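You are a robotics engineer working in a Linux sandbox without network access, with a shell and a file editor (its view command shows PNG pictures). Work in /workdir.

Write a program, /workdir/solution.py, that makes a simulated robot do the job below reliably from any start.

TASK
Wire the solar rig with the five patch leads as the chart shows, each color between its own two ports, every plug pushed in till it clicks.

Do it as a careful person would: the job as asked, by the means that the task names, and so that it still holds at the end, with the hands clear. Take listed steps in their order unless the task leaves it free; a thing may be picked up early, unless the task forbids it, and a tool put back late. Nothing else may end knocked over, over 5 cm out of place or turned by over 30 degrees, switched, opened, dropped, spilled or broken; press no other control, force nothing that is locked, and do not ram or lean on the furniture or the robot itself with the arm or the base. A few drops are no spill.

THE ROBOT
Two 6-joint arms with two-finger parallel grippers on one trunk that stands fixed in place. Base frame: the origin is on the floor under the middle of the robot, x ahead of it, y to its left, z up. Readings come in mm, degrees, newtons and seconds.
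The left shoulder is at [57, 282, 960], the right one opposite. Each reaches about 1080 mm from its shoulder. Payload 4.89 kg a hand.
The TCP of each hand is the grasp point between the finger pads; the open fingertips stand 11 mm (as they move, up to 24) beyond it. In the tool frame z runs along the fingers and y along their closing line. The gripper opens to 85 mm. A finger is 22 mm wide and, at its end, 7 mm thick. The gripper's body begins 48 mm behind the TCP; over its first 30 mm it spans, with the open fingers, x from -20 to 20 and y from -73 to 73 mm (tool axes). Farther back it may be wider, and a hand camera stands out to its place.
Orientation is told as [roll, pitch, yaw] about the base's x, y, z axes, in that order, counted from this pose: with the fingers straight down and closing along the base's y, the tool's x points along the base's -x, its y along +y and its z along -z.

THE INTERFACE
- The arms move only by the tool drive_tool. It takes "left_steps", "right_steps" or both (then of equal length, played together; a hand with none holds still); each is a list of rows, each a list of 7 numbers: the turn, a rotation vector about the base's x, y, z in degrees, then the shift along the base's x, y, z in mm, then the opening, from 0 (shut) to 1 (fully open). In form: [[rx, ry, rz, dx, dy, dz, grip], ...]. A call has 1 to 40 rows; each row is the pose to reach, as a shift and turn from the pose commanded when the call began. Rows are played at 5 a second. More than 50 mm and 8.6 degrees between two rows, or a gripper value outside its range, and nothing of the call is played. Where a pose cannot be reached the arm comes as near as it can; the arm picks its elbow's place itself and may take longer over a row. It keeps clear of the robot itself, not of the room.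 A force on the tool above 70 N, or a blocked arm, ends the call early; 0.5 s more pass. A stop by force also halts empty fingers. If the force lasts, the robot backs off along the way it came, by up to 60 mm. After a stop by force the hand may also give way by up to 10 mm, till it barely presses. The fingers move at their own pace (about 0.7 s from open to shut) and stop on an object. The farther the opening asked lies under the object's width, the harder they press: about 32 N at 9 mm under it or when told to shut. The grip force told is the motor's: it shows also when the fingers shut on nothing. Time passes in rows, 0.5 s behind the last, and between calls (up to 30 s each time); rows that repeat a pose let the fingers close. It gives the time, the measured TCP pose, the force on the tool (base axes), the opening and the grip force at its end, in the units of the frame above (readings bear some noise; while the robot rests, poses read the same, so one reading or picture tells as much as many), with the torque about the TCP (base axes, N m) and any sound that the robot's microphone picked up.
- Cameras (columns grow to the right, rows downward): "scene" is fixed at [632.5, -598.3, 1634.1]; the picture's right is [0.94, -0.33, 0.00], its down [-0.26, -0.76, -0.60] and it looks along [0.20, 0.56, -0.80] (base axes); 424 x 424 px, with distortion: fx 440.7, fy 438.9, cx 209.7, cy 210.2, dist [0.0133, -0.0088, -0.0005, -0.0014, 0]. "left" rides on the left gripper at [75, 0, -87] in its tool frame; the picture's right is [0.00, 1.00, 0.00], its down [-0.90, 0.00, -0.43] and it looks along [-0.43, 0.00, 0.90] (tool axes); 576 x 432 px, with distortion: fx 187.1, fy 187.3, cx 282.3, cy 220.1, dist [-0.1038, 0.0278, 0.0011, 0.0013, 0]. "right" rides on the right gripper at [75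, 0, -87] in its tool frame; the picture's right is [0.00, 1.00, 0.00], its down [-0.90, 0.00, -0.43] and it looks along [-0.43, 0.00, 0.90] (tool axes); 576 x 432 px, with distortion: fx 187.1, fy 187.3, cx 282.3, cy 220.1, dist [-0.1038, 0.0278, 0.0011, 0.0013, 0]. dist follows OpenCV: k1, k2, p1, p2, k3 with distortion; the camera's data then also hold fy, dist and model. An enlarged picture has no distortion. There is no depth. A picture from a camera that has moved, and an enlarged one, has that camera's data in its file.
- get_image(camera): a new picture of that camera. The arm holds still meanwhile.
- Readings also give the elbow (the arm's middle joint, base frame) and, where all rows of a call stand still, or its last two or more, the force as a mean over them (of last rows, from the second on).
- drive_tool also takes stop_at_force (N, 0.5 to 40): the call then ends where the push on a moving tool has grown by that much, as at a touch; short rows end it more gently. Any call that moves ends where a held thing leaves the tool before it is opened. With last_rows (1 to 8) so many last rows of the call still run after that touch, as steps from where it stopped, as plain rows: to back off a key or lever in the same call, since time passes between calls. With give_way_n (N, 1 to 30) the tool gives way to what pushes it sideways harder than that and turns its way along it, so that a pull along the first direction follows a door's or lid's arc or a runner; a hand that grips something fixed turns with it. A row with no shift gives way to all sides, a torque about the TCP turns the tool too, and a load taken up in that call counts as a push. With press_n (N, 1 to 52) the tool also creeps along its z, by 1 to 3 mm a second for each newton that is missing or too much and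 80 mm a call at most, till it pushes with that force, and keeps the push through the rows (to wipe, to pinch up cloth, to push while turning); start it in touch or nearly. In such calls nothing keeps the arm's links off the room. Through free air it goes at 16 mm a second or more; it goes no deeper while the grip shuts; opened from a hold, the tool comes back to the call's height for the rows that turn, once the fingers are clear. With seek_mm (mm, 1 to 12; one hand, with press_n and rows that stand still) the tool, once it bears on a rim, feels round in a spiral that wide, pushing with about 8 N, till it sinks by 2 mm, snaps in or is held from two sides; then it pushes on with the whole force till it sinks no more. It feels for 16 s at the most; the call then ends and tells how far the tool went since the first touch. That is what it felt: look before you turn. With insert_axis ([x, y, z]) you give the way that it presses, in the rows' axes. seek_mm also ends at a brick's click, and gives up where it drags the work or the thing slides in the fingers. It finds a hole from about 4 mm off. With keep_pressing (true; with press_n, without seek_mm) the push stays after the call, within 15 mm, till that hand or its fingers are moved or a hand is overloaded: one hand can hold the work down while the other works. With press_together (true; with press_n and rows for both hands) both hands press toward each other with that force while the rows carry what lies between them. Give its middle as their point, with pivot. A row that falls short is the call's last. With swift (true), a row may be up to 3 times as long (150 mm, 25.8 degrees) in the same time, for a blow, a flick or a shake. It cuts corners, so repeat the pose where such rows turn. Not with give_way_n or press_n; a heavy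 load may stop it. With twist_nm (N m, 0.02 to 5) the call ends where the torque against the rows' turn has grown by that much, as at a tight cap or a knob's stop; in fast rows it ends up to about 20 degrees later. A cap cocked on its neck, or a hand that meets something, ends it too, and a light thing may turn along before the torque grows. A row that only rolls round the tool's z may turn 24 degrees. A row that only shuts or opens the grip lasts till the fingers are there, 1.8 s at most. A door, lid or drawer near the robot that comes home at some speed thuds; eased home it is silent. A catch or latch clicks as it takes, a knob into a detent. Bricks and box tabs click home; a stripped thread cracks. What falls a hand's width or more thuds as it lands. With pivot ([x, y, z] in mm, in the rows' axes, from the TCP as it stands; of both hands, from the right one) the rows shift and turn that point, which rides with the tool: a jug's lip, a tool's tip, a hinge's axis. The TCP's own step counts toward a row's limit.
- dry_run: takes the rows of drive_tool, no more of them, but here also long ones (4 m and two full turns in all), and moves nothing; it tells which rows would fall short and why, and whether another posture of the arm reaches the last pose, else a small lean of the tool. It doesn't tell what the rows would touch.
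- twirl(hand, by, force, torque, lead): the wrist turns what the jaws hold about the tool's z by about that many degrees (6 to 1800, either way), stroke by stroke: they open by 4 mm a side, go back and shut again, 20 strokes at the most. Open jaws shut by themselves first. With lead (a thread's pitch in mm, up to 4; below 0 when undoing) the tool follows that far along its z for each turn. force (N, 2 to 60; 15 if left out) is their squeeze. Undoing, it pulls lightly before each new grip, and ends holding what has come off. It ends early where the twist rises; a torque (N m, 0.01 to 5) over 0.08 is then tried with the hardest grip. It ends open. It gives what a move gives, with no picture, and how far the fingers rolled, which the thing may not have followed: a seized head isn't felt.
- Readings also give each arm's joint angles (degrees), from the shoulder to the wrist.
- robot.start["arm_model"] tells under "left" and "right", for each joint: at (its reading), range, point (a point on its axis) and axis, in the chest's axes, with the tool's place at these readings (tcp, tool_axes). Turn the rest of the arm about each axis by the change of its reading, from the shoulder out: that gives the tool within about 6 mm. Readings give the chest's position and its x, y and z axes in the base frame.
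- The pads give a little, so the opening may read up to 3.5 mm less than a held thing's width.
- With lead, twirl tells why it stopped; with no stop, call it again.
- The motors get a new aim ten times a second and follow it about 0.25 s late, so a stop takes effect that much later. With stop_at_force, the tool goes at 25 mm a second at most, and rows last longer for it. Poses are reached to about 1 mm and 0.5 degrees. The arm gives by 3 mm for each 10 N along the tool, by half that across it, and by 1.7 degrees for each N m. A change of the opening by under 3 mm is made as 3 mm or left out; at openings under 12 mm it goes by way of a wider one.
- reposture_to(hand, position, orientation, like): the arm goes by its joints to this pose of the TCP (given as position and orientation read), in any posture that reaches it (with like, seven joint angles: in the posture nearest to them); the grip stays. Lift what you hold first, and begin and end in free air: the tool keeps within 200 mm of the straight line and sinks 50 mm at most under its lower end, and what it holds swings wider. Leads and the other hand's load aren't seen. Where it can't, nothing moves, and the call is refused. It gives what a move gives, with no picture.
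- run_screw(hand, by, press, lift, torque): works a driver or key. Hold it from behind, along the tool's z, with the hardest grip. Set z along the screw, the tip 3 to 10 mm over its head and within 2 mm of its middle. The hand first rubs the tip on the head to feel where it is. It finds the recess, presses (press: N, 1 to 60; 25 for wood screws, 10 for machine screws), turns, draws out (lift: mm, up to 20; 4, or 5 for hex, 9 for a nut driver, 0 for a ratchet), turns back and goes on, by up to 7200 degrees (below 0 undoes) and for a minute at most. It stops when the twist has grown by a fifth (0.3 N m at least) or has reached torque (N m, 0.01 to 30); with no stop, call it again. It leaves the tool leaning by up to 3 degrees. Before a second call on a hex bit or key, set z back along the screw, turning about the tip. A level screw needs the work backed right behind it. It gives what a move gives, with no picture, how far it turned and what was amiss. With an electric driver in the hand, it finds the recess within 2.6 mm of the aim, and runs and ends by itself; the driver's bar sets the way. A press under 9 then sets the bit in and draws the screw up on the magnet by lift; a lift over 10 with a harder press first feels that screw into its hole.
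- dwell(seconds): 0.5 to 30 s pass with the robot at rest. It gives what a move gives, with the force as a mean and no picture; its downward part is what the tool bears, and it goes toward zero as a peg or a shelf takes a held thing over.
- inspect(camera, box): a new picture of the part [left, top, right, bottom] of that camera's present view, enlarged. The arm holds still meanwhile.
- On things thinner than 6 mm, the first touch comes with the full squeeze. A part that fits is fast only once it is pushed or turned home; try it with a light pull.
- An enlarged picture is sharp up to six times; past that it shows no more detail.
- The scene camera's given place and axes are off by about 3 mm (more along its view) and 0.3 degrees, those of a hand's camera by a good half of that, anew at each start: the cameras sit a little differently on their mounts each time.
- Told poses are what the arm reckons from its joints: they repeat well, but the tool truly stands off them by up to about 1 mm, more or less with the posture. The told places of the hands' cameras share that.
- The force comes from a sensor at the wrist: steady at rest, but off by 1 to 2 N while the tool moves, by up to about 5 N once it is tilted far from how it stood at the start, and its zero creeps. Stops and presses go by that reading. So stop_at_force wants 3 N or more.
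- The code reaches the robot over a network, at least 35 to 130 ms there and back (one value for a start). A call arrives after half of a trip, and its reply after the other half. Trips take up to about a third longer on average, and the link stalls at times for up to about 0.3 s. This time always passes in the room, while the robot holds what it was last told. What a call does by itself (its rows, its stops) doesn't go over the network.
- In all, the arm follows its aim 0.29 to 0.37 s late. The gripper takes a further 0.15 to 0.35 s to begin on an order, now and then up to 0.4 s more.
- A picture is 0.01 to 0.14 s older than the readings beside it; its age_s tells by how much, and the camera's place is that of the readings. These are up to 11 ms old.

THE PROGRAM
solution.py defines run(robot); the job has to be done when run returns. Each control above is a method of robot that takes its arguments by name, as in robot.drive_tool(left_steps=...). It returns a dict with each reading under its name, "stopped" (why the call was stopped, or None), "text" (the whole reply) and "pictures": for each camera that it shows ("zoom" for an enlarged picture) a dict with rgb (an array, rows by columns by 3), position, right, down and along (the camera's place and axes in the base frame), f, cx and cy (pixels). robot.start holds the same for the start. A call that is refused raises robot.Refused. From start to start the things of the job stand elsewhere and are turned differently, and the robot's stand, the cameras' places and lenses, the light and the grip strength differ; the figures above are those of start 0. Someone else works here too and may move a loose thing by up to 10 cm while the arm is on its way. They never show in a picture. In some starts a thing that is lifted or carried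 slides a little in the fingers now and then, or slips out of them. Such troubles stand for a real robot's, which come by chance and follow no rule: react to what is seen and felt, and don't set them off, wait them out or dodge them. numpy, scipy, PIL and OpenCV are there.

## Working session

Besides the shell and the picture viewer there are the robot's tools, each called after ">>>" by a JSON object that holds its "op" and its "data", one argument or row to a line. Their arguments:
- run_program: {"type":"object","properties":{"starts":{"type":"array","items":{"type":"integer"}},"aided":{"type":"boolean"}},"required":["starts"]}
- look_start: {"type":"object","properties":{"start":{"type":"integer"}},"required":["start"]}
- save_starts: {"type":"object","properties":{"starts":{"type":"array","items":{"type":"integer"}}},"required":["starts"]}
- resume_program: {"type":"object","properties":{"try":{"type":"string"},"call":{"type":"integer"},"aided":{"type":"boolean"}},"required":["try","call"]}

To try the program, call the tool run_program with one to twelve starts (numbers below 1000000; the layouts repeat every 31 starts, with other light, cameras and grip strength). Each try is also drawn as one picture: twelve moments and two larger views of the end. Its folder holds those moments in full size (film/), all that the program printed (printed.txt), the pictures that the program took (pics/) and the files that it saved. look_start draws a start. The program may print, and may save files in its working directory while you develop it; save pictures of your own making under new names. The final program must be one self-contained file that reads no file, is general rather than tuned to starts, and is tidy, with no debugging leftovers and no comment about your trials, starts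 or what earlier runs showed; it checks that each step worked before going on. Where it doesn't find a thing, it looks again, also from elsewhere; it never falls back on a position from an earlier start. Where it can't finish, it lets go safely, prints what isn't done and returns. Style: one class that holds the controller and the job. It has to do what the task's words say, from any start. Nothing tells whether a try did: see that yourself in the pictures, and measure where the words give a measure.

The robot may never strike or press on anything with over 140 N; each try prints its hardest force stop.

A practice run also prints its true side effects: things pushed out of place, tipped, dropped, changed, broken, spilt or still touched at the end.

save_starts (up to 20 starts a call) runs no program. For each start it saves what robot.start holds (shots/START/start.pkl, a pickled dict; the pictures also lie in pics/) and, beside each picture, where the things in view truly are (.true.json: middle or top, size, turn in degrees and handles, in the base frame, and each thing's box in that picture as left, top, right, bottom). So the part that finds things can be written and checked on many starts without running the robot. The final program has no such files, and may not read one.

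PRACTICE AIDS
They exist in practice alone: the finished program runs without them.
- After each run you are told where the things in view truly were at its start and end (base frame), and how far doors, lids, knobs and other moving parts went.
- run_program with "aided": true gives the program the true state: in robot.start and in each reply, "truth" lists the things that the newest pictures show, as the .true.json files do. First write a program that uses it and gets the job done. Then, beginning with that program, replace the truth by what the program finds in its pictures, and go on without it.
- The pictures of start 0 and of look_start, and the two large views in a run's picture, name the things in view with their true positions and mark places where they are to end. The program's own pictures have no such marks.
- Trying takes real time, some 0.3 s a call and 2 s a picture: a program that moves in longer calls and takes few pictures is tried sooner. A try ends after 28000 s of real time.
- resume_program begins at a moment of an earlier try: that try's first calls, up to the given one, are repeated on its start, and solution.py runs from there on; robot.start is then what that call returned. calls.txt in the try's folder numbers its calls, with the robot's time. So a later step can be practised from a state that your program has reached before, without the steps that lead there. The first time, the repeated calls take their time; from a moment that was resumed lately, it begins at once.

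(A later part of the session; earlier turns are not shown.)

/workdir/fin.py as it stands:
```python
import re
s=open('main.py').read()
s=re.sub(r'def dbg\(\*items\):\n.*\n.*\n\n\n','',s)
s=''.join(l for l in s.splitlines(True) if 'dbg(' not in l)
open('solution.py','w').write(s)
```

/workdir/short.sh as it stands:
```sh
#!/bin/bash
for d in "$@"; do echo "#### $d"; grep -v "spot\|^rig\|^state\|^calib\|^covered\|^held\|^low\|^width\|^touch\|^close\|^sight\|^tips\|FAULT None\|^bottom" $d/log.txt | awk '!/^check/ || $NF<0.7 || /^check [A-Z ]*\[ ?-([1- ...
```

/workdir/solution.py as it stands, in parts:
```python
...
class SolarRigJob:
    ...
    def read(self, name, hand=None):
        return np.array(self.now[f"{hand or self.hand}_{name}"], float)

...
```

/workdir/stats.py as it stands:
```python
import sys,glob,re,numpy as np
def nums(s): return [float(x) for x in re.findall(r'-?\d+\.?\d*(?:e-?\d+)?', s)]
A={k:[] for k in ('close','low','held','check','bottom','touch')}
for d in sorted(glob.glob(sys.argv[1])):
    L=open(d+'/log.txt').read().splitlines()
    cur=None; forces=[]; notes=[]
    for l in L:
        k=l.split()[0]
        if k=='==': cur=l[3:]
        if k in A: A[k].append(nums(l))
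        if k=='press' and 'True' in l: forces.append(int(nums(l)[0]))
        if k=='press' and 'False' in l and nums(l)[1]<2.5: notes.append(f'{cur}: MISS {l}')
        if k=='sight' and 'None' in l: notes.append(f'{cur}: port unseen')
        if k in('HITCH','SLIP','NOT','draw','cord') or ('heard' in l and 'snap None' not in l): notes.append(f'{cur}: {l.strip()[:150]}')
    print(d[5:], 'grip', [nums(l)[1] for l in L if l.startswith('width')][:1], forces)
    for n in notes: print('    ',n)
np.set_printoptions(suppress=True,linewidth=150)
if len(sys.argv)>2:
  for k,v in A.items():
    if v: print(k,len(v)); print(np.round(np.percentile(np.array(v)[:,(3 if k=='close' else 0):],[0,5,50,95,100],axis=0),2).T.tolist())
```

>>> {"op": "run_program", "data": {
  "starts": [795661,202,236,226,159,147,201,239,157,215,198]
}}

```text
start 795661: the program ran to its end; ended at 563 s after 377 calls; force stops 0; side effects: none; picture: runs/037_start795661/film.png
truly, at the start (base frame, mm): yellow patch lead middle [675.0, 430.0, 743.0]; yellow patch plug middle [792.0, 467.0, 746.0], turned -101.0 degrees; yellow patch plug middle [770.0, 355.0, 746.0], turned -101.0 degrees; red patch lead middle [674.0, 187.0, 743.0]; red patch plug middle [780.0, 248.0, 746.0], turned -88.0 degrees; red patch plug middle [784.0, 134.0, 746.0], turned -88.0 degrees; purple patch lead middle [718.0, 9.0, 743.0]; purple patch plug middle [812.0, 87.0, 746.0], turned -78.0 degrees; purple patch plug middle [835.0, -25.0, 746.0], turned -78.0 degrees; blue patch lead middle [722.0, -170.0, 743.0]; blue patch plug middle [810.0, -82.0, 746.0], turned -72.0 degrees; blue patch plug middle [844.0, -191.0, 746.0], turned -72.0 degrees; green patch lead middle [771.0, -340.0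, 743.0]; green patch plug middle [854.0, -251.0, 745.0], turned -71.0 degrees; green patch plug middle [892.0, -358.0, 745.0], turned -71.0 degrees; brass panel nut middle [570.0, 520.0, 765.0], turned -78.0 degrees
truly, at the end (base frame, mm): yellow patch lead middle [724.0, 264.0, 760.0]; yellow patch plug middle [801.0, 383.0, 776.0], turned -79.0 degrees; yellow patch plug middle [841.0, 187.0, 776.0], turned -79.0 degrees; red patch lead middle [734.0, 189.0, 757.0]; red patch plug middle [822.0, 280.0, 776.0], turned -78.0 degrees; red patch plug middle [851.0, 138.0, 776.0], turned -78.0 degrees; purple patch lead middle [766.0, 20.0, 759.0]; purple patch plug middle [861.0, 89.0, 776.0], turned -79.0 degrees; purple patch plug middle [881.0, -9.0, 776.0], turned -78.0 degrees; blue patch lead middle [803.0, -148.0, 758.0]; blue patch plug middle [893.0, -57.0, 776.0], turned -79.0 degrees; blue patch plug middle [922.0, -199.0, 776.0], turned -78.0 degrees; green patch lead middle [824.0, -225.0, 760.0]; green patch plug middle [901.0, -107.0, 776.0], turned -78.0 degrees; green patch plug middle [941.0, -303.0, 776.0], turned -79.0 degrees; brass panel nut middle [558.0, 578.0, 765.0], turned -78.0 degrees
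Setback: there is no room for the fingers at the yellow plug
Setback: there is no room for the fingers at the yellow plug
All ten plugs are in.

start 202: the program ran to its end; ended at 616 s after 412 calls; force stops 0; side effects: none; picture: runs/037_start202/film.png
truly, at the start (base frame, mm): yellow patch lead middle [641.0, 168.0, 743.0]; yellow patch plug middle [690.0, 278.0, 746.0], turned -53.0 degrees; yellow patch plug middle [768.0, 184.0, 746.0], turned -61.0 degrees; red patch lead middle [595.0, 139.0, 744.0]; red patch plug middle [719.0, 203.0, 746.0], turned -84.0 degrees; red patch plug middle [683.0, 57.0, 746.0], turned -97.0 degrees; purple patch lead middle [659.0, -15.0, 743.0]; purple patch plug middle [757.0, 59.0, 746.0], turned -79.0 degrees; purple patch plug middle [775.0, -54.0, 746.0], turned -81.0 degrees; blue patch lead middle [705.0, -179.0, 744.0]; blue patch plug middle [811.0, -105.0, 746.0], turned -78.0 degrees; blue patch plug middle [816.0, -221.0, 746.0], turned -80.0 degrees; green patch lead middle [743.0, -279.0, 743.0]; green patch plug middle [865.0, -272.0, 745.0], turned -114.0 degrees; green patch plug middle [818.0, -375.0, 745.0], turned -115.0 degrees; brass panel nut middle [534.0, 484.0, 765.0], turned -78.0 degrees
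truly, at the end (base frame, mm): yellow patch lead middle [689.0, 229.0, 758.0]; yellow patch plug middle [765.0, 348.0, 776.0], turned -78.0 degrees; yellow patch plug middle [805.0, 152.0, 776.0], turned -78.0 degrees; red patch lead middle [698.0, 154.0, 758.0]; red patch plug middle [786.0, 245.0, 776.0], turned -78.0 degrees; red patch plug middle [815.0, 103.0, 776.0], turned -78.0 degrees; purple patch lead middle [731.0, -18.0, 759.0]; purple patch plug middle [825.0, 54.0, 776.0], turned -78.0 degrees; purple patch plug middle [846.0, -44.0, 776.0], turned -78.0 degrees; blue patch lead middle [776.0, -162.0, 774.0]; blue patch plug middle [857.0, -92.0, 776.0], turned -79.0 degrees; blue patch plug middle [886.0, -234.0, 776.0], turned -80.0 degrees; green patch lead middle [788.0, -256.0, 758.0]; green patch plug middle [865.0, -142.0, 776.0], turned -78.0 degrees; green patch plug middle [906.0, -338.0, 776.0], turned -79.0 degrees; brass panel nut middle [522.0, 543.0, 765.0], turned -78.0 degrees
Setback: there is no room for the fingers at the green plug
Setback: there is no room for the fingers at the green plug
Setback: the green plug has slid too far in the fingers
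All ten plugs are in.

start 236: the program ran to its end; ended at 514 s after 342 calls; force stops 0; side effects: none; picture: runs/037_start236/film.png
truly, at the start (base frame, mm): yellow patch lead middle [655.0, 345.0, 743.0]; yellow patch plug middle [756.0, 414.0, 746.0], turned -83.0 degrees; yellow patch plug middle [769.0, 301.0, 746.0], turned -83.0 degrees; red patch lead middle [679.0, 200.0, 743.0]; red patch plug middle [796.0, 236.0, 746.0], turned -101.0 degrees; red patch plug middle [775.0, 124.0, 746.0], turned -101.0 degrees; purple patch lead middle [718.0, 9.0, 743.0]; purple patch plug middle [812.0, 87.0, 746.0], turned -78.0 degrees; purple patch plug middle [835.0, -25.0, 746.0], turned -78.0 degrees; blue patch lead middle [663.0, -42.0, 744.0]; blue patch plug middle [765.0, 29.0, 746.0], turned -83.0 degrees; blue patch plug middle [779.0, -85.0, 746.0], turned -83.0 degrees; green patch lead middle [726.0, -274.0, 743.0]; green patch plug middle [842.0, -235.0, 745.0], turned -99.0 degrees; green patch plug middle [824.0, -347.0, 745.0], turned -99.0 degrees; brass panel nut middle [570.0, 520.0, 765.0], turned -78.0 degrees
truly, at the end (base frame, mm): yellow patch lead middle [723.0, 266.0, 759.0]; yellow patch plug middle [801.0, 383.0, 776.0], turned -78.0 degrees; yellow patch plug middle [841.0, 187.0, 776.0], turned -79.0 degrees; red patch lead middle [734.0, 187.0, 757.0]; red patch plug middle [822.0, 280.0, 776.0], turned -78.0 degrees; red patch plug middle [851.0, 138.0, 776.0], turned -78.0 degrees; purple patch lead middle [767.0, 17.0, 759.0]; purple patch plug middle [861.0, 89.0, 776.0], turned -78.0 degrees; purple patch plug middle [881.0, -9.0, 776.0], turned -78.0 degrees; blue patch lead middle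 [803.0, -150.0, 759.0]; blue patch plug middle [893.0, -57.0, 777.0], turned -78.0 degrees; blue patch plug middle [922.0, -199.0, 776.0], turned -79.0 degrees; green patch lead middle [824.0, -224.0, 758.0]; green patch plug middle [901.0, -106.0, 776.0], turned -78.0 degrees; green patch plug middle [941.0, -303.0, 776.0], turned -79.0 degrees; brass panel nut middle [558.0, 578.0, 765.0], turned -78.0 degrees
All ten plugs are in.

start 226: the program ran to its end; ended at 519 s after 350 calls; force stops 0; side effects: none; picture: runs/037_start226/film.png
truly, at the start (base frame, mm): yellow patch lead middle [572.0, 309.0, 743.0]; yellow patch plug middle [681.0, 364.0, 746.0], turned -91.0 degrees; yellow patch plug middle [680.0, 250.0, 746.0], turned -91.0 degrees; red patch lead middle [624.0, 148.0, 743.0]; red patch plug middle [734.0, 201.0, 746.0], turned -92.0 degrees; red patch plug middle [731.0, 88.0, 746.0], turned -92.0 degrees; purple patch lead middle [683.0, -50.0, 743.0]; purple patch plug middle [769.0, 37.0, 746.0], turned -73.0 degrees; purple patch plug middle [803.0, -72.0, 746.0], turned -73.0 degrees; blue patch lead middle [667.0, -216.0, 743.0]; blue patch plug middle [744.0, -119.0, 746.0], turned -66.0 degrees; blue patch plug middle [791.0, -223.0, 746.0], turned -66.0 degrees; green patch lead middle [670.0, -403.0, 742.0]; green patch plug middle [731.0, -297.0, 745.0], turned -58.0 degrees; green patch plug middle [792.0, -393.0, 745.0], turned -58.0 degrees; brass panel nut middle [534.0, 484.0, 765.0], turned -78.0 degrees
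truly, at the end (base frame, mm): yellow patch lead middle [688.0, 231.0, 759.0]; yellow patch plug middle [765.0, 348.0, 776.0], turned -78.0 degrees; yellow patch plug middle [805.0, 152.0, 776.0], turned -79.0 degrees; red patch lead middle [699.0, 151.0, 757.0]; red patch plug middle [786.0, 245.0, 776.0], turned -78.0 degrees; red patch plug middle [815.0, 103.0, 776.0], turned -78.0 degrees; purple patch lead middle [731.0, -15.0, 759.0]; purple patch plug middle [825.0, 54.0, 776.0], turned -78.0 degrees; purple patch plug middle [846.0, -44.0, 776.0], turned -78.0 degrees; blue patch lead middle [767.0, -183.0, 758.0]; blue patch plug middle [857.0, -92.0, 776.0], turned -78.0 degrees; blue patch plug middle [886.0, -235.0, 776.0], turned -79.0 degrees; green patch lead middle [788.0, -260.0, 760.0]; green patch plug middle [865.0, -142.0, 776.0], turned -78.0 degrees; green patch plug middle [906.0, -338.0, 776.0], turned -79.0 degrees; brass panel nut middle [522.0, 543.0, 765.0], turned -78.0 degrees
All ten plugs are in.

start 159: the program ran to its end; ended at 492 s after 345 calls; force stops 0; side effects: none; picture: runs/037_start159/film.png
truly, at the start (base frame, mm): yellow patch lead middle [607.0, 286.0, 743.0]; yellow patch plug middle [688.0, 378.0, 746.0], turned -69.0 degrees; yellow patch plug middle [729.0, 272.0, 746.0], turned -69.0 degrees; red patch lead middle [637.0, 158.0, 743.0]; red patch plug middle [750.0, 206.0, 746.0], turned -95.0 degrees; red patch plug middle [741.0, 92.0, 746.0], turned -95.0 degrees; purple patch lead middle [683.0, -26.0, 743.0]; purple patch plug middle [777.0, 51.0, 746.0], turned -78.0 degrees; purple patch plug middle [800.0, -60.0, 746.0], turned -78.0 degrees; blue patch lead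 middle [715.0, -183.0, 743.0]; blue patch plug middle [811.0, -105.0, 746.0], turned -78.0 degrees; blue patch plug middle [834.0, -217.0, 746.0], turned -78.0 degrees; green patch lead middle [713.0, -289.0, 744.0]; green patch plug middle [791.0, -194.0, 745.0], turned -67.0 degrees; green patch plug middle [835.0, -299.0, 745.0], turned -67.0 degrees; black jack insert middle [652.0, 480.0, 758.0], turned -78.0 degrees
truly, at the end (base frame, mm): yellow patch lead middle [688.0, 231.0, 760.0]; yellow patch plug middle [765.0, 348.0, 776.0], turned -78.0 degrees; yellow patch plug middle [805.0, 152.0, 776.0], turned -79.0 degrees; red patch lead middle [699.0, 152.0, 757.0]; red patch plug middle [786.0, 245.0, 776.0], turned -79.0 degrees; red patch plug middle [815.0, 103.0, 776.0], turned -78.0 degrees; purple patch lead middle [731.0, -15.0, 759.0]; purple patch plug middle [825.0, 54.0, 776.0], turned -78.0 degrees; purple patch plug middle [846.0, -44.0, 776.0], turned -79.0 degrees; blue patch lead middle [767.0, -184.0, 758.0]; blue patch plug middle [857.0, -93.0, 776.0], turned -78.0 degrees; blue patch plug middle [886.0, -234.0, 776.0], turned -79.0 degrees; green patch lead middle [788.0, -259.0, 760.0]; green patch plug middle [865.0, -142.0, 776.0], turned -78.0 degrees; green patch plug middle [906.0, -338.0, 776.0], turned -78.0 degrees; brass panel nut middle [522.0, 543.0, 765.0], turned -78.0 degrees
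All ten plugs are in.

start 147: the program ran to its end; ended at 584 s after 388 calls; force stops 0; side effects: none; picture: runs/037_start147/film.png
truly, at the start (base frame, mm): yellow patch lead middle [577.0, 319.0, 743.0]; yellow patch plug middle [696.0, 346.0, 746.0], turned -105.0 degrees; yellow patch plug middle [667.0, 236.0, 746.0], turned -105.0 degrees; red patch lead middle [630.0, 162.0, 743.0]; red patch plug middle [738.0, 219.0, 746.0], turned -90.0 degrees; red patch plug middle [738.0, 105.0, 746.0], turned -90.0 degrees; purple patch lead middle [655.0, 1.0, 743.0]; purple patch plug middle [767.0, 50.0, 746.0], turned -94.0 degrees; purple patch plug middle [759.0, -64.0, 746.0], turned -94.0 degrees; blue patch lead middle [638.0, -232.0, 743.0]; blue patch plug middle [702.0, -122.0, 746.0], turned -55.0 degrees; blue patch plug middle [755.0, -219.0, 747.0], turned -53.0 degrees; green patch lead middle [686.0, -335.0, 744.0]; green patch plug middle [805.0, -304.0, 745.0], turned -102.0 degrees; green patch plug middle [779.0, -414.0, 745.0], turned -104.0 degrees
truly, at the end (base frame, mm): yellow patch lead middle [688.0, 230.0, 760.0]; yellow patch plug middle [765.0, 348.0, 776.0], turned -78.0 degrees; yellow patch plug middle [805.0, 152.0, 776.0], turned -79.0 degrees; red patch lead middle [699.0, 151.0, 758.0]; red patch plug middle [786.0, 245.0, 776.0], turned -78.0 degrees; red patch plug middle [815.0, 103.0, 776.0], turned -78.0 degrees; purple patch lead middle [731.0, -15.0, 759.0]; purple patch plug middle [825.0, 54.0, 776.0], turned -78.0 degrees; purple patch plug middle [846.0, -44.0, 776.0], turned -78.0 degrees; blue patch lead middle [768.0, -186.0, 757.0]; blue patch plug middle [857.0, -92.0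, 776.0], turned -78.0 degrees; blue patch plug middle [886.0, -235.0, 775.0], turned -78.0 degrees; green patch lead middle [788.0, -257.0, 760.0]; green patch plug middle [865.0, -142.0, 776.0], turned -78.0 degrees; green patch plug middle [906.0, -338.0, 776.0], turned -78.0 degrees; brass panel nut middle [522.0, 543.0, 765.0], turned -78.0 degrees
Setback: there is no room for the fingers at the green plug
Setback: there is no room for the fingers at the green plug
All ten plugs are in.

start 201: the program ran to its end; ended at 611 s after 387 calls; force stops 0; side effects: none; picture: runs/037_start201/film.png
truly, at the start (base frame, mm): yellow patch lead middle [675.0, 430.0, 743.0]; yellow patch plug middle [792.0, 467.0, 746.0], turned -101.0 degrees; yellow patch plug middle [770.0, 355.0, 746.0], turned -101.0 degrees; red patch lead middle [674.0, 187.0, 743.0]; red patch plug middle [780.0, 248.0, 746.0], turned -88.0 degrees; red patch plug middle [784.0, 134.0, 746.0], turned -88.0 degrees; purple patch lead middle [718.0, 9.0, 743.0]; purple patch plug middle [812.0, 87.0, 746.0], turned -78.0 degrees; purple patch plug middle [835.0, -25.0, 746.0], turned -78.0 degrees; blue patch lead middle [722.0, -170.0, 743.0]; blue patch plug middle [810.0, -82.0, 746.0], turned -72.0 degrees; blue patch plug middle [844.0, -191.0, 746.0], turned -72.0 degrees; green patch lead middle [771.0, -340.0, 743.0]; green patch plug middle [854.0, -251.0, 745.0], turned -71.0 degrees; green patch plug middle [892.0, -358.0, 745.0], turned -71.0 degrees; brass panel nut middle [570.0, 520.0, 765.0], turned -78.0 degrees
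truly, at the end (base frame, mm): yellow patch lead middle [724.0, 264.0, 760.0]; yellow patch plug middle [801.0, 383.0, 776.0], turned -78.0 degrees; yellow patch plug middle [841.0, 187.0, 776.0], turned -78.0 degrees; red patch lead middle [734.0, 189.0, 757.0]; red patch plug middle [822.0, 280.0, 776.0], turned -78.0 degrees; red patch plug middle [851.0, 138.0, 776.0], turned -78.0 degrees; purple patch lead middle [766.0, 20.0, 759.0]; purple patch plug middle [861.0, 89.0, 776.0], turned -78.0 degrees; purple patch plug middle [881.0, -9.0, 776.0], turned -79.0 degrees; blue patch lead middle [803.0, -148.0, 758.0]; blue patch plug middle [893.0, -57.0, 776.0], turned -78.0 degrees; blue patch plug middle [922.0, -199.0, 776.0], turned -79.0 degrees; green patch lead middle [824.0, -225.0, 760.0]; green patch plug middle [901.0, -107.0, 776.0], turned -78.0 degrees; green patch plug middle [941.0, -302.0, 776.0], turned -79.0 degrees; brass panel nut middle [558.0, 578.0, 765.0], turned -78.0 degrees
Setback: there is no room for the fingers at the yellow plug
Setback: there is no room for the fingers at the yellow plug
All ten plugs are in.

start 239: the program ran to its end; ended at 515 s after 338 calls; force stops 0; side effects: none; picture: runs/037_start239/film.png
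truly, at the start (base frame, mm): yellow patch lead middle [617.0, 389.0, 743.0]; yellow patch plug middle [736.0, 417.0, 746.0], turned -104.0 degrees; yellow patch plug middle [708.0, 307.0, 746.0], turned -104.0 degrees; red patch lead middle [640.0, 148.0, 743.0]; red patch plug middle [722.0, 239.0, 746.0], turned -70.0 degrees; red patch plug middle [761.0, 132.0, 746.0], turned -70.0 degrees; purple patch lead middle [674.0, 40.0, 748.0]; purple patch plug middle [704.0, 158.0, 746.0], turned -44.0 degrees; purple patch plug middle [785.0, 78.0, 746.0], turned -44.0 degrees; blue patch lead middle [631.0, 9.0, 743.0]; blue patch plug middle [754.0, 23.0, 746.0], turned -111.0 degrees; blue patch plug middle [714.0, -84.0, 746.0], turned -111.0 degrees; green patch lead middle [632.0, -161.0, 741.0]; green patch plug middle [754.0, -149.0, 745.0], turned -112.0 degrees; green patch plug middle [711.0, -254.0, 745.0], turned -112.0 degrees; brass panel nut middle [534.0, 626.0, 765.0], turned -78.0 degrees
truly, at the end (base frame, mm): yellow patch lead middle [689.0, 372.0, 758.0]; yellow patch plug middle [765.0, 489.0, 776.0], turned -78.0 degrees; yellow patch plug middle [805.0, 293.0, 776.0], turned -78.0 degrees; red patch lead middle [701.0, 286.0, 758.0]; red patch plug middle [786.0, 386.0, 776.0], turned -78.0 degrees; red patch plug middle [816.0, 244.0, 776.0], turned -78.0 degrees; purple patch lead middle [735.0, 153.0, 767.0]; purple patch plug middle [825.0, 196.0, 776.0], turned -79.0 degrees; purple patch plug middle [846.0, 98.0, 776.0], turned -79.0 degrees; blue patch lead middle [767.0, -41.0, 758.0]; blue patch plug middle [857.0, 49.0, 776.0], turned -79.0 degrees; blue patch plug middle [886.0, -93.0, 776.0], turned -78.0 degrees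; green patch lead middle [788.0, -118.0, 760.0]; green patch plug middle [865.0, -1.0, 776.0], turned -78.0 degrees; green patch plug middle [906.0, -196.0, 776.0], turned -79.0 degrees; brass panel nut middle [534.0, 626.0, 765.0], turned -78.0 degrees
All ten plugs are in.

start 157: the program ran to its end; ended at 522 s after 347 calls; force stops 0; side effects: none; picture: runs/037_start157/film.png
truly, at the start (base frame, mm): yellow patch lead middle [576.0, 317.0, 743.0]; yellow patch plug middle [689.0, 366.0, 746.0], turned -95.0 degrees; yellow patch plug middle [679.0, 252.0, 746.0], turned -95.0 degrees; red patch lead middle [615.0, 236.0, 744.0]; red patch plug middle [710.0, 314.0, 746.0], turned -78.0 degrees; red patch plug middle [733.0, 202.0, 746.0], turned -78.0 degrees; purple patch lead middle [609.0, 68.0, 743.0]; purple patch plug middle [704.0, 145.0, 746.0], turned -79.0 degrees; purple patch plug middle [726.0, 33.0, 746.0], turned -79.0 degrees; blue patch lead middle [611.0, -129.0, 743.0]; blue patch plug middle [679.0, -25.0, 746.0], turned -61.0 degrees; blue patch plug middle [735.0, -125.0, 746.0], turned -61.0 degrees; green patch lead middle [702.0, -267.0, 743.0]; green patch plug middle [801.0, -195.0, 745.0], turned -82.0 degrees; green patch plug middle [817.0, -308.0, 745.0], turned -82.0 degrees; brass panel nut middle [499.0, 590.0, 765.0], turned -78.0 degrees
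truly, at the end (base frame, mm): yellow patch lead middle [653.0, 337.0, 758.0]; yellow patch plug middle [730.0, 454.0, 776.0], turned -78.0 degrees; yellow patch plug middle [770.0, 258.0, 776.0], turned -79.0 degrees; red patch lead middle [663.0, 259.0, 758.0]; red patch plug middle [751.0, 351.0, 776.0], turned -78.0 degrees; red patch plug middle [780.0, 209.0, 776.0], turned -78.0 degrees; purple patch lead middle [695.0, 91.0, 759.0]; purple patch plug middle [790.0, 160.0, 776.0], turned -78.0 degrees; purple patch plug middle [810.0, 62.0, 776.0], turned -79.0 degrees; blue patch lead middle [732.0, -77.0, 758.0]; blue patch plug middle [822.0, 13.0, 776.0], turned -78.0 degrees; blue patch plug middle [851.0, -128.0, 776.0], turned -78.0 degrees; green patch lead middle [753.0, -154.0, 760.0]; green patch plug middle [830.0, -36.0, 776.0], turned -78.0 degrees; green patch plug middle [870.0, -232.0, 776.0], turned -79.0 degrees; brass panel nut middle [499.0, 590.0, 765.0], turned -78.0 degrees
All ten plugs are in.

start 215: the program ran to its end; ended at 539 s after 346 calls; force stops 0; side effects: none; picture: runs/037_start215/film.png
truly, at the start (base frame, mm): yellow patch lead middle [649.0, 209.0, 744.0]; yellow patch plug middle [740.0, 290.0, 746.0], turned -76.0 degrees; yellow patch plug middle [768.0, 180.0, 746.0], turned -76.0 degrees; red patch lead middle [674.0, 134.0, 743.0]; red patch plug middle [751.0, 229.0, 746.0], turned -67.0 degrees; red patch plug middle [796.0, 125.0, 746.0], turned -67.0 degrees; purple patch lead middle [718.0, 9.0, 743.0]; purple patch plug middle [812.0, 87.0, 746.0], turned -78.0 degrees; purple patch plug middle [835.0, -25.0, 746.0], turned -78.0 degrees; blue patch lead middle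 [750.0, -148.0, 743.0]; blue patch plug middle [846.0, -70.0, 746.0], turned -78.0 degrees; blue patch plug middle [869.0, -181.0, 746.0], turned -78.0 degrees; green patch lead middle [760.0, -336.0, 743.0]; green patch plug middle [861.0, -268.0, 745.0], turned -84.0 degrees; green patch plug middle [873.0, -381.0, 745.0], turned -84.0 degrees; sleeve pack middle [911.0, -482.0, 750.0], turned -81.0 degrees
truly, at the end (base frame, mm): yellow patch lead middle [723.0, 266.0, 759.0]; yellow patch plug middle [801.0, 383.0, 776.0], turned -78.0 degrees; yellow patch plug middle [841.0, 187.0, 776.0], turned -79.0 degrees; red patch lead middle [734.0, 186.0, 758.0]; red patch plug middle [822.0, 280.0, 776.0], turned -79.0 degrees; red patch plug middle [851.0, 138.0, 776.0], turned -78.0 degrees; purple patch lead middle [766.0, 20.0, 758.0]; purple patch plug middle [861.0, 89.0, 776.0], turned -79.0 degrees; purple patch plug middle [881.0, -9.0, 776.0], turned -78.0 degrees; blue patch lead middle [803.0, -148.0, 758.0]; blue patch plug middle [893.0, -57.0, 776.0], turned -78.0 degrees; blue patch plug middle [922.0, -199.0, 776.0], turned -78.0 degrees; green patch lead middle [824.0, -225.0, 760.0]; green patch plug middle [901.0, -106.0, 776.0], turned -78.0 degrees; green patch plug middle [941.0, -302.0, 776.0], turned -78.0 degrees; brass panel nut middle [558.0, 578.0, 765.0], turned -78.0 degrees
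All ten plugs are in.

start 198: the program ran to its end; ended at 520 s after 347 calls; force stops 0; side effects: none; picture: runs/037_start198/film.png
truly, at the start (base frame, mm): yellow patch lead middle [595.0, 350.0, 743.0]; yellow patch plug middle [681.0, 437.0, 746.0], turned -73.0 degrees; yellow patch plug middle [715.0, 328.0, 746.0], turned -73.0 degrees; red patch lead middle [653.0, 194.0, 743.0]; red patch plug middle [739.0, 281.0, 746.0], turned -72.0 degrees; red patch plug middle [773.0, 172.0, 746.0], turned -72.0 degrees; purple patch lead middle [672.0, 25.0, 743.0]; purple patch plug middle [742.0, 125.0, 746.0], turned -63.0 degrees; purple patch plug middle [795.0, 24.0, 746.0], turned -63.0 degrees; blue patch lead middle [716.0, -122.0, 743.0]; blue patch plug middle [811.0, -43.0, 746.0], turned -78.0 degrees; blue patch plug middle [836.0, -154.0, 746.0], turned -77.0 degrees; green patch lead middle [674.0, -215.0, 744.0]; green patch plug middle [757.0, -124.0, 746.0], turned -70.0 degrees; green patch plug middle [795.0, -232.0, 745.0], turned -70.0 degrees; black jack insert middle [652.0, 550.0, 758.0], turned -78.0 degrees
truly, at the end (base frame, mm): yellow patch lead middle [688.0, 301.0, 760.0]; yellow patch plug middle [765.0, 419.0, 776.0], turned -78.0 degrees; yellow patch plug middle [805.0, 223.0, 776.0], turned -79.0 degrees; red patch lead middle [699.0, 222.0, 757.0]; red patch plug middle [786.0, 316.0, 776.0], turned -78.0 degrees; red patch plug middle [815.0, 174.0, 776.0], turned -78.0 degrees; purple patch lead middle [731.0, 56.0, 759.0]; purple patch plug middle [826.0, 125.0, 776.0], turned -78.0 degrees; purple patch plug middle [846.0, 27.0, 776.0], turned -78.0 degrees; blue patch lead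 middle [767.0, -112.0, 758.0]; blue patch plug middle [857.0, -22.0, 776.0], turned -78.0 degrees; blue patch plug middle [886.0, -164.0, 776.0], turned -78.0 degrees; green patch lead middle [788.0, -190.0, 760.0]; green patch plug middle [865.0, -71.0, 776.0], turned -78.0 degrees; green patch plug middle [906.0, -267.0, 776.0], turned -79.0 degrees; brass panel nut middle [534.0, 555.0, 765.0], turned -78.0 degrees
All ten plugs are in.
```

```bash
cd /workdir && ls runs/037_start201 runs/037_start201/film | head -50; ./short.sh runs/037_start795661 runs/037_start202 runs/037_start147 runs/037_start201; python3 stats.py 'runs/037_*' 1
```

```text
runs/037_start201:
calls.txt
film
film.png
log.txt
pics
printed.txt
solution.py

runs/037_start201/film:
00_0s.png
01_26s.png
02_51s.png
03_90s.png
04_120s.png
05_152s.png
06_191s.png
07_247s.png
08_314s.png
09_412s.png
10_512s.png
11_611s.png
#### runs/037_start795661
== SOLAR OUT left 218.3|HITCH 235.5 there is no room for the fingers at the yellow plug|check SOLAR OUT [0. 0. 0.] [0. 0. 0.] 0.0|NOT IN SOLAR OUT None
== SOLAR OUT left 245.1|HITCH 261.3 there is no room for the fingers at the yellow plug|check SOLAR OUT [0. 0. 0.] [0. 0. 0.] 0.0|NOT IN SOLAR OUT None|draw 13 [-63.7 360.6] [-0.8 -0.6] 123.67|cord 3.1
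== CAMERA LAN right 501.1|press 21 True 13.3|
#### runs/037_start202
== BATTERY DC left 101.6|press 21 False 5.83|press 25 True 10.3
== LOGGER USB right 225.2|press 21 False 4.54|press 25 True 9.43
== CAMERA LAN right 399.7|SLIP [ 2.5  0.4 -0.4] -0.79 2.12 1.41|press 21 False 9.47|press 25 True 13.8
== ROUTER USB right 440.1|HITCH 452.8 there is no room for the fingers at the green plug|check ROUTER USB [0. 0. 0.] [0. 0. 0.] 0.0|NOT IN ROUTER USB None
== ROUTER USB right 462.3|HITCH 476.0 there is no room for the fingers at the green plug|check ROUTER USB [0. 0. 0.] [0. 0. 0.] 0.0|NOT IN ROUTER USB None|draw 33 [-179.4 -250. ] [-0.6 -0.8] 33.56|cord 2.7
== ROUTER USB right 515.9|SLIP [1.6 0.5 0.9] -0.13 0.55 1.76|SLIP [-0.8 -0.6 -3.6] 13.57 1.88 -3.22|HITCH 538.0 the green plug has slid too far in the fingers|check ROUTER USB [0. 0. 0.] [0. 0. 0.] 0.0|NOT IN ROUTER USB None
== ROUTER USB right 553.6|press 21 True 10.35|
#### runs/037_start147
== SOLAR OUT left 62.1|press 21 False 7.18|press 25 True 11.17
== ROUTER POWER right 234.9|press 21 False 6.59|press 25 True 10.81
== ROUTER USB right 447.7|HITCH 461.1 there is no room for the fingers at the green plug|check ROUTER USB [0. 0. 0.] [0. 0. 0.] 0.0|NOT IN ROUTER USB None
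== ROUTER USB right 469.7|HITCH 482.6 there is no room for the fingers at the green plug|check ROUTER USB [0. 0. 0.] [0. 0. 0.] 0.0|NOT IN ROUTER USB None|draw 32 [-180.  -254.3] [-0.7 -0.7] 36.26|cord 2.6
== ROUTER USB right 518.6|SLIP [ 4.2  0.2 -1.7] 0.64 4.21 1.58|press 21 True 9.06|
#### runs/037_start201
== BATTERY DC left 63.5|press 21 False 6.46|press 25 True 10.26
== REGULATOR LOAD left 107.2|press 21 False 8.8|press 25 True 10.49
== SOLAR OUT left 240.8|HITCH 257.2 there is no room for the fingers at the yellow plug|check SOLAR OUT [0. 0. 0.] [ 0.  0. -0.] 0.0|NOT IN SOLAR OUT None
== SOLAR OUT left 268.3|HITCH 286.5 there is no room for the fingers at the yellow plug|check SOLAR OUT [0. 0. 0.] [ 0.  0. -0.] 0.0|NOT IN SOLAR OUT None|draw 13 [-63.2 361.9] [-0.8 -0.6] 125.9|cord 3.1
== ROUTER POWER left 372.9|press 21 False 6.08|press 25 True 10.13
== LOGGER USB right 506.5|press 21 False 6.08|press 25 True 10.46
== CAMERA LAN right 550.1|SLIP [ 0.6 -0.2 -0.7] -2.93 0.95 -0.14|press 21 True 13.49|
037_start147 grip [37.4] [25, 21, 21, 21, 25, 21, 21, 21, 21, 21]
     ROUTER USB right 447.7: HITCH 461.1 there is no room for the fingers at the green plug
     ROUTER USB right 447.7: NOT IN ROUTER USB None
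     ROUTER USB right 469.7: HITCH 482.6 there is no room for the fingers at the green plug
     ROUTER USB right 469.7: NOT IN ROUTER USB None
     ROUTER USB right 469.7: draw 32 [-180.  -254.3] [-0.7 -0.7] 36.26
     ROUTER USB right 469.7: cord 2.6
     ROUTER USB right 518.6: SLIP [ 4.2  0.2 -1.7] 0.64 4.21 1.58
037_start157 grip [28.8] [21, 21, 25, 21, 21, 21, 21, 21, 21, 21]
     LOGGER USB right 360.1: SLIP [-0.9  0.5 -0.5] -0.64 -0.33 -1.0
037_start159 grip [43.3] [21, 21, 21, 21, 21, 21, 25, 21, 21, 21]
037_start198 grip [44.8] [25, 25, 21, 21, 21, 21, 25, 21, 21, 25]
037_start201 grip [52.9] [25, 25, 21, 21, 21, 25, 21, 21, 25, 21]
     SOLAR OUT left 240.8: HITCH 257.2 there is no room for the fingers at the yellow plug
     SOLAR OUT left 240.8: NOT IN SOLAR OUT None
     SOLAR OUT left 268.3: HITCH 286.5 there is no room for the fingers at the yellow plug
     SOLAR OUT left 268.3: NOT IN SOLAR OUT None
     SOLAR OUT left 268.3: draw 13 [-63.2 361.9] [-0.8 -0.6] 125.9
     SOLAR OUT left 268.3: cord 3.1
     CAMERA LAN right 550.1: SLIP [ 0.6 -0.2 -0.7] -2.93 0.95 -0.14
037_start202 grip [43.8] [21, 25, 21, 21, 25, 21, 21, 21, 25, 21]
     CAMERA LAN right 399.7: SLIP [ 2.5  0.4 -0.4] -0.79 2.12 1.41
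     ROUTER USB right 440.1: HITCH 452.8 there is no room for the fingers at the green plug
     ROUTER USB right 440.1: NOT IN ROUTER USB None
     ROUTER USB right 462.3: HITCH 476.0 there is no room for the fingers at the green plug
     ROUTER USB right 462.3: NOT IN ROUTER USB None
     ROUTER USB right 462.3: draw 33 [-179.4 -250. ] [-0.6 -0.8] 33.56
     ROUTER USB right 462.3: cord 2.7
     ROUTER USB right 515.9: SLIP [1.6 0.5 0.9] -0.13 0.55 1.76
     ROUTER USB right 515.9: SLIP [-0.8 -0.6 -3.6] 13.57 1.88 -3.22
     ROUTER USB right 515.9: HITCH 538.0 the green plug has slid too far in the fingers
     ROUTER USB right 515.9: NOT IN ROUTER USB None
037_start215 grip [60.8] [25, 25, 21, 21, 21, 21, 25, 31, 21, 21]
037_start226 grip [50.5] [21, 21, 21, 25, 21, 21, 21, 25, 21, 21]
037_start236 grip [44.6] [21, 21, 25, 21, 25, 21, 21, 21, 21, 21]
037_start239 grip [49.3] [21, 21, 21, 21, 21, 25, 21, 21, 21, 25]
     LOGGER USB right 313.3: SLIP [ 2.1 -0.2  0.1] 0.08 1.43 1.54
     CAMERA LAN right 447.0: SLIP [ 3.   1.4 -1.2] -2.58 2.98 1.19
     CAMERA LAN right 447.0: SLIP [ 1.7 -0.1 -0.7] -0.61 1.63 0.76
037_start795661 grip [37.6] [21, 21, 21, 21, 21, 21, 21, 21, 21, 21]
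     SOLAR OUT left 218.3: HITCH 235.5 there is no room for the fingers at the yellow plug
     SOLAR OUT left 218.3: NOT IN SOLAR OUT None
     SOLAR OUT left 245.1: HITCH 261.3 there is no room for the fingers at the yellow plug
     SOLAR OUT left 245.1: NOT IN SOLAR OUT None
     SOLAR OUT left 245.1: draw 13 [-63.7 360.6] [-0.8 -0.6] 123.67
     SOLAR OUT left 245.1: cord 3.1
close 119
[[-2.6, -0.5, 0.0, 0.51, 0.8], [-2.1, -1.01, -0.5, 0.11, 1.0], [-61.9, -31.14, 9.3, 49.54, 54.5], [0.8, 0.97, 1.0, 1.0, 1.0]]
low 111
[[-1.4, -1.05, -0.4, 0.55, 4.9], [-1.8, -0.3, 0.2, 0.6, 4.9], [-0.7, 0.0, 1.4, 2.9, 3.4], [-1.8, -0.3, 0.0, 0.3, 0.5], [-2.3, -0.3, 0.1, 0.75, 3.3], [-61.9, -32.9, 9.3, 39.4, 54.4], [0.53, 0.88, 1.0, 1.0, 1.0]]
held 222
[[-0.9, -0.3, 0.5, 1.5, 4.2], [-1.0, -0.6, 0.1, 0.99, 1.5], [-3.6, -1.0, -0.3, 0.5, 1.0], [-2.93, -1.03, -0.45, 0.16, 13.57], [0.43, 0.78, 0.9, 0.98, 1.0]]
check 119
[[-0.2, 0.0, 0.6, 1.0, 1.2], [-0.4, -0.21, 0.1, 0.61, 0.9], [0.0, 0.0, 0.0, 0.0, 0.0], [-0.4, -0.1, 0.0, 0.1, 0.2], [-0.6, -0.3, 0.0, 0.7, 1.0], [-1.9, -0.41, 0.0, 0.4, 1.0], [0.0, 0.0, 0.99, 1.0, 1.0]]
bottom 110
[[-0.52, -0.12, 0.48, 1.34, 1.46]]
touch 123
[[-0.7, -0.4, 0.2, 0.9, 1.3], [-1.0, -0.7, 0.0, 0.6, 0.9], [-3.0, -2.29, -0.3, 19.4, 35.7]]
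```

View /workdir/runs/037_start236/film.png

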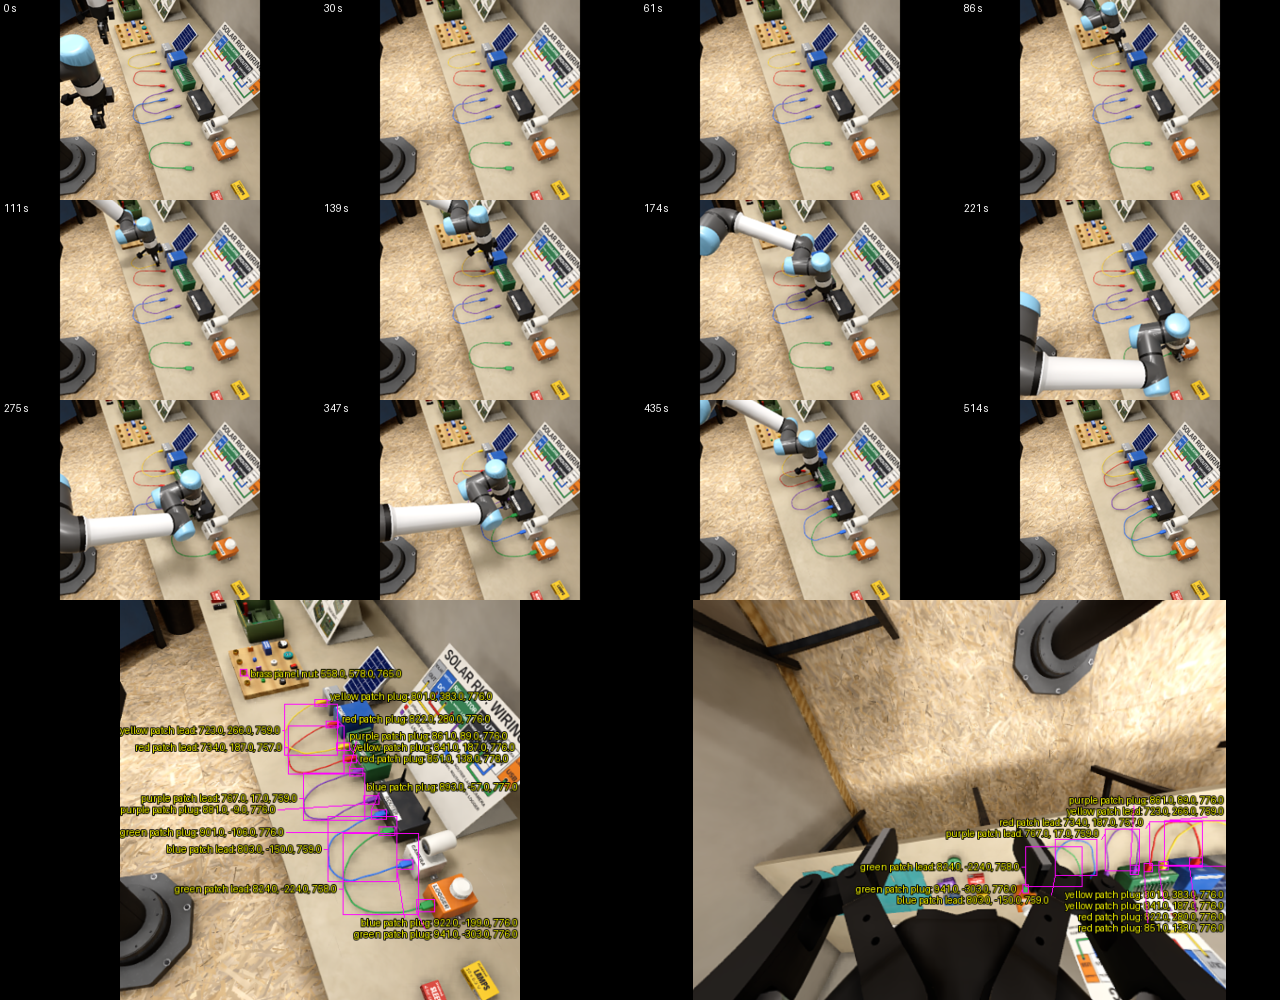

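```bash
cd /workdir && python3 - <<'EOF'
import cv2,glob,numpy as np
rows=[]
for r in ('236','201','795661'):
    f=sorted(glob.glob(f'runs/037_start{r}/film/*.png'))
    ims=[cv2.imread(x) for x in (f[0],f[1],f[-1])]
    h,w=ims[0].shape[:2]
    rows.append(np.hstack([cv2.resize(i[int(h*.06):int(h*.3),int(w*.22):int(w*.54)],(420,315),interpolation=cv2.INTER_CUBIC) for i in ims]))
cv2.imwrite('v/board_cmp.png',np.vstack(rows))
EOF
```

```text
(no output)
```

View /workdir/v/board_cmp.png

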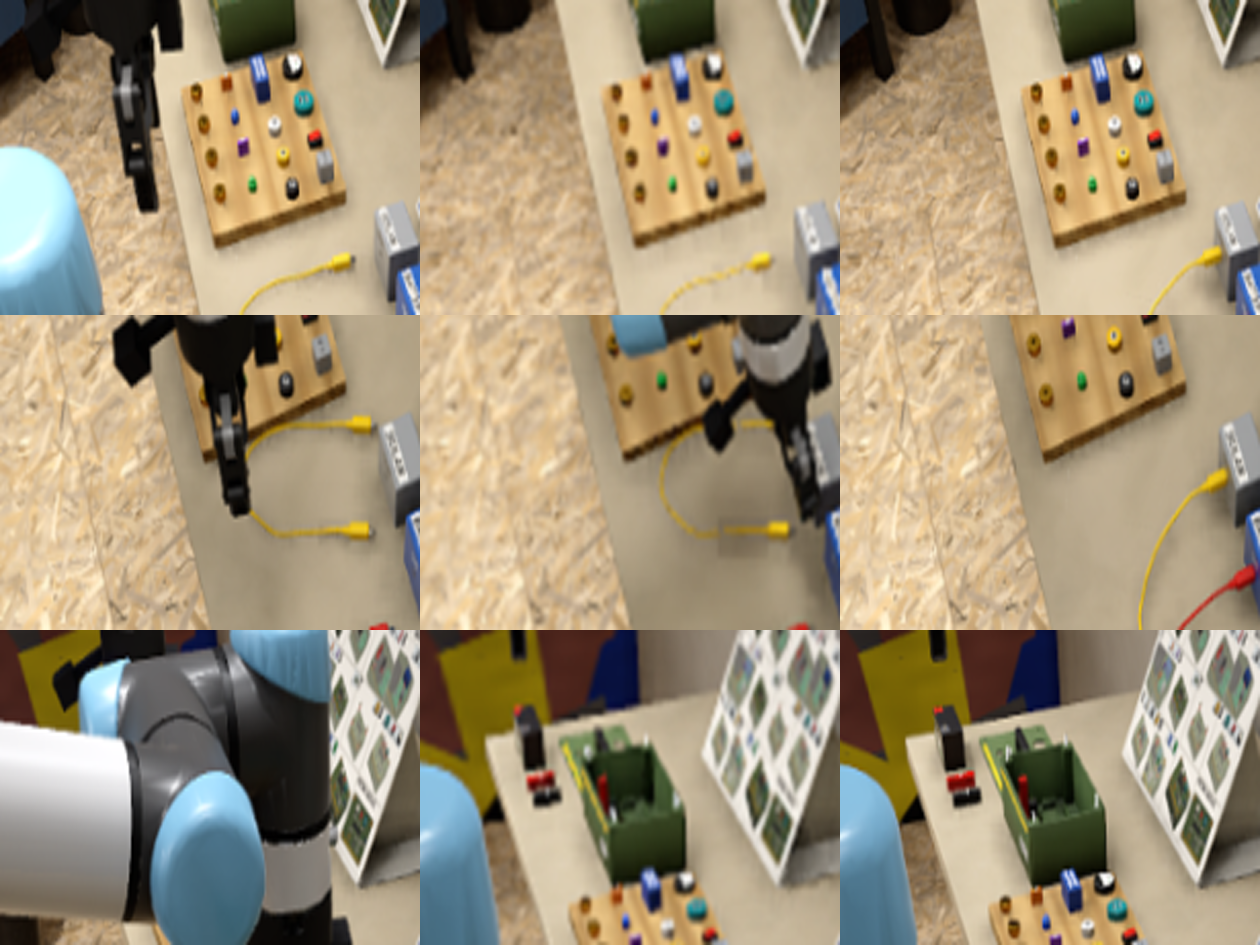

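```bash
cd /workdir && python3 fin.py && cp solution.py final_v8.py && awk 'length>100' solution.py; grep -n "dbg\|open(\|truth\|FAULT" solution.py; python3 -m pyflakes solution.py 2>/dev/null; python3 -c "import ast;ast.parse(open('solution.py').read())"; wc -l solution.py; diff final_v7.py final_v8.py; python3 -c "
for s in (324582, 354873, 385163, 415452, 445742, 476030, 506320, 536608, 566896, 597164, 627462, 657753): print(s, s%31, end='; ')"
```

```text
944 solution.py
17c17
< Picture = namedtuple("Picture", "rgb pose f center dist")
---
> Picture = namedtuple("Picture", "rgb white pose f center dist")
138,141c138,146
< def color_share(rgb, color):
<     """How surely each pixel has this color, from 0 to 1."""
<     rgb = cv2.GaussianBlur(rgb, (0, 0), 0.65)
<     hue = cv2.cvtColor(rgb / 255, cv2.COLOR_RGB2HSV)[..., 0]
---
> def color_share(pic, color):
>     """How surely each pixel has this color, from 0 to 1.
> 
>     Where the picture is overexposed, one clipped channel shifts the hue and a second pales it.
>     """
>     rgb = cv2.GaussianBlur(pic.rgb, (0, 0), 0.65)
>     clipped = np.sort(np.clip((rgb / pic.white - 0.86) / 0.1, 0, 1), -1)
>     capped = np.minimum(rgb, 255)       # yellow clips in red and green, which then count alike
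>     hue = cv2.cvtColor((capped if color == "yellow" else rgb) / 255, cv2.COLOR_RGB2HSV)[..., 0]
143,145c148,150
<     off = abs((hue - middle + 180) % 360 - 180)
<     high, low = rgb.max(-1), rgb.min(-1)
<     saturation = (high - low) / (high + 12)
---
>     off = abs((hue - middle + 180) % 360 - 180) / (1 + clipped[..., 2] / 2)
>     high, low = capped.max(-1), capped.min(-1)
>     saturation = (high - low) / (high + 12) * (1 + 2 * clipped[..., 1])
158c163
<     shares = {color: color_share(pic.rgb, color) for color in FRONTS}
---
>     shares = {color: color_share(pic, color) for color in FRONTS}
241c246
<     hulls, share = plug_hulls(SHAPE_OF[color]), color_share(pic.rgb, color)
---
>     hulls, share = plug_hulls(SHAPE_OF[color]), color_share(pic, color)
419c424,425
<         return Picture(np.float32(data["rgb"] / self.tints[camera]),
---
>         tint = self.tints[camera]
>         return Picture(np.float32(data["rgb"] / tint), np.float32(255 / tint),
529c535
<             share = color_share(pic.rgb, color)
---
>             share = color_share(pic, color)
324582 12; 354873 16; 385163 19; 415452 21; 445742 24; 476030 25; 506320 28; 536608 29; 566896 30; 597164 11; 627462 22; 657753 26; 
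```

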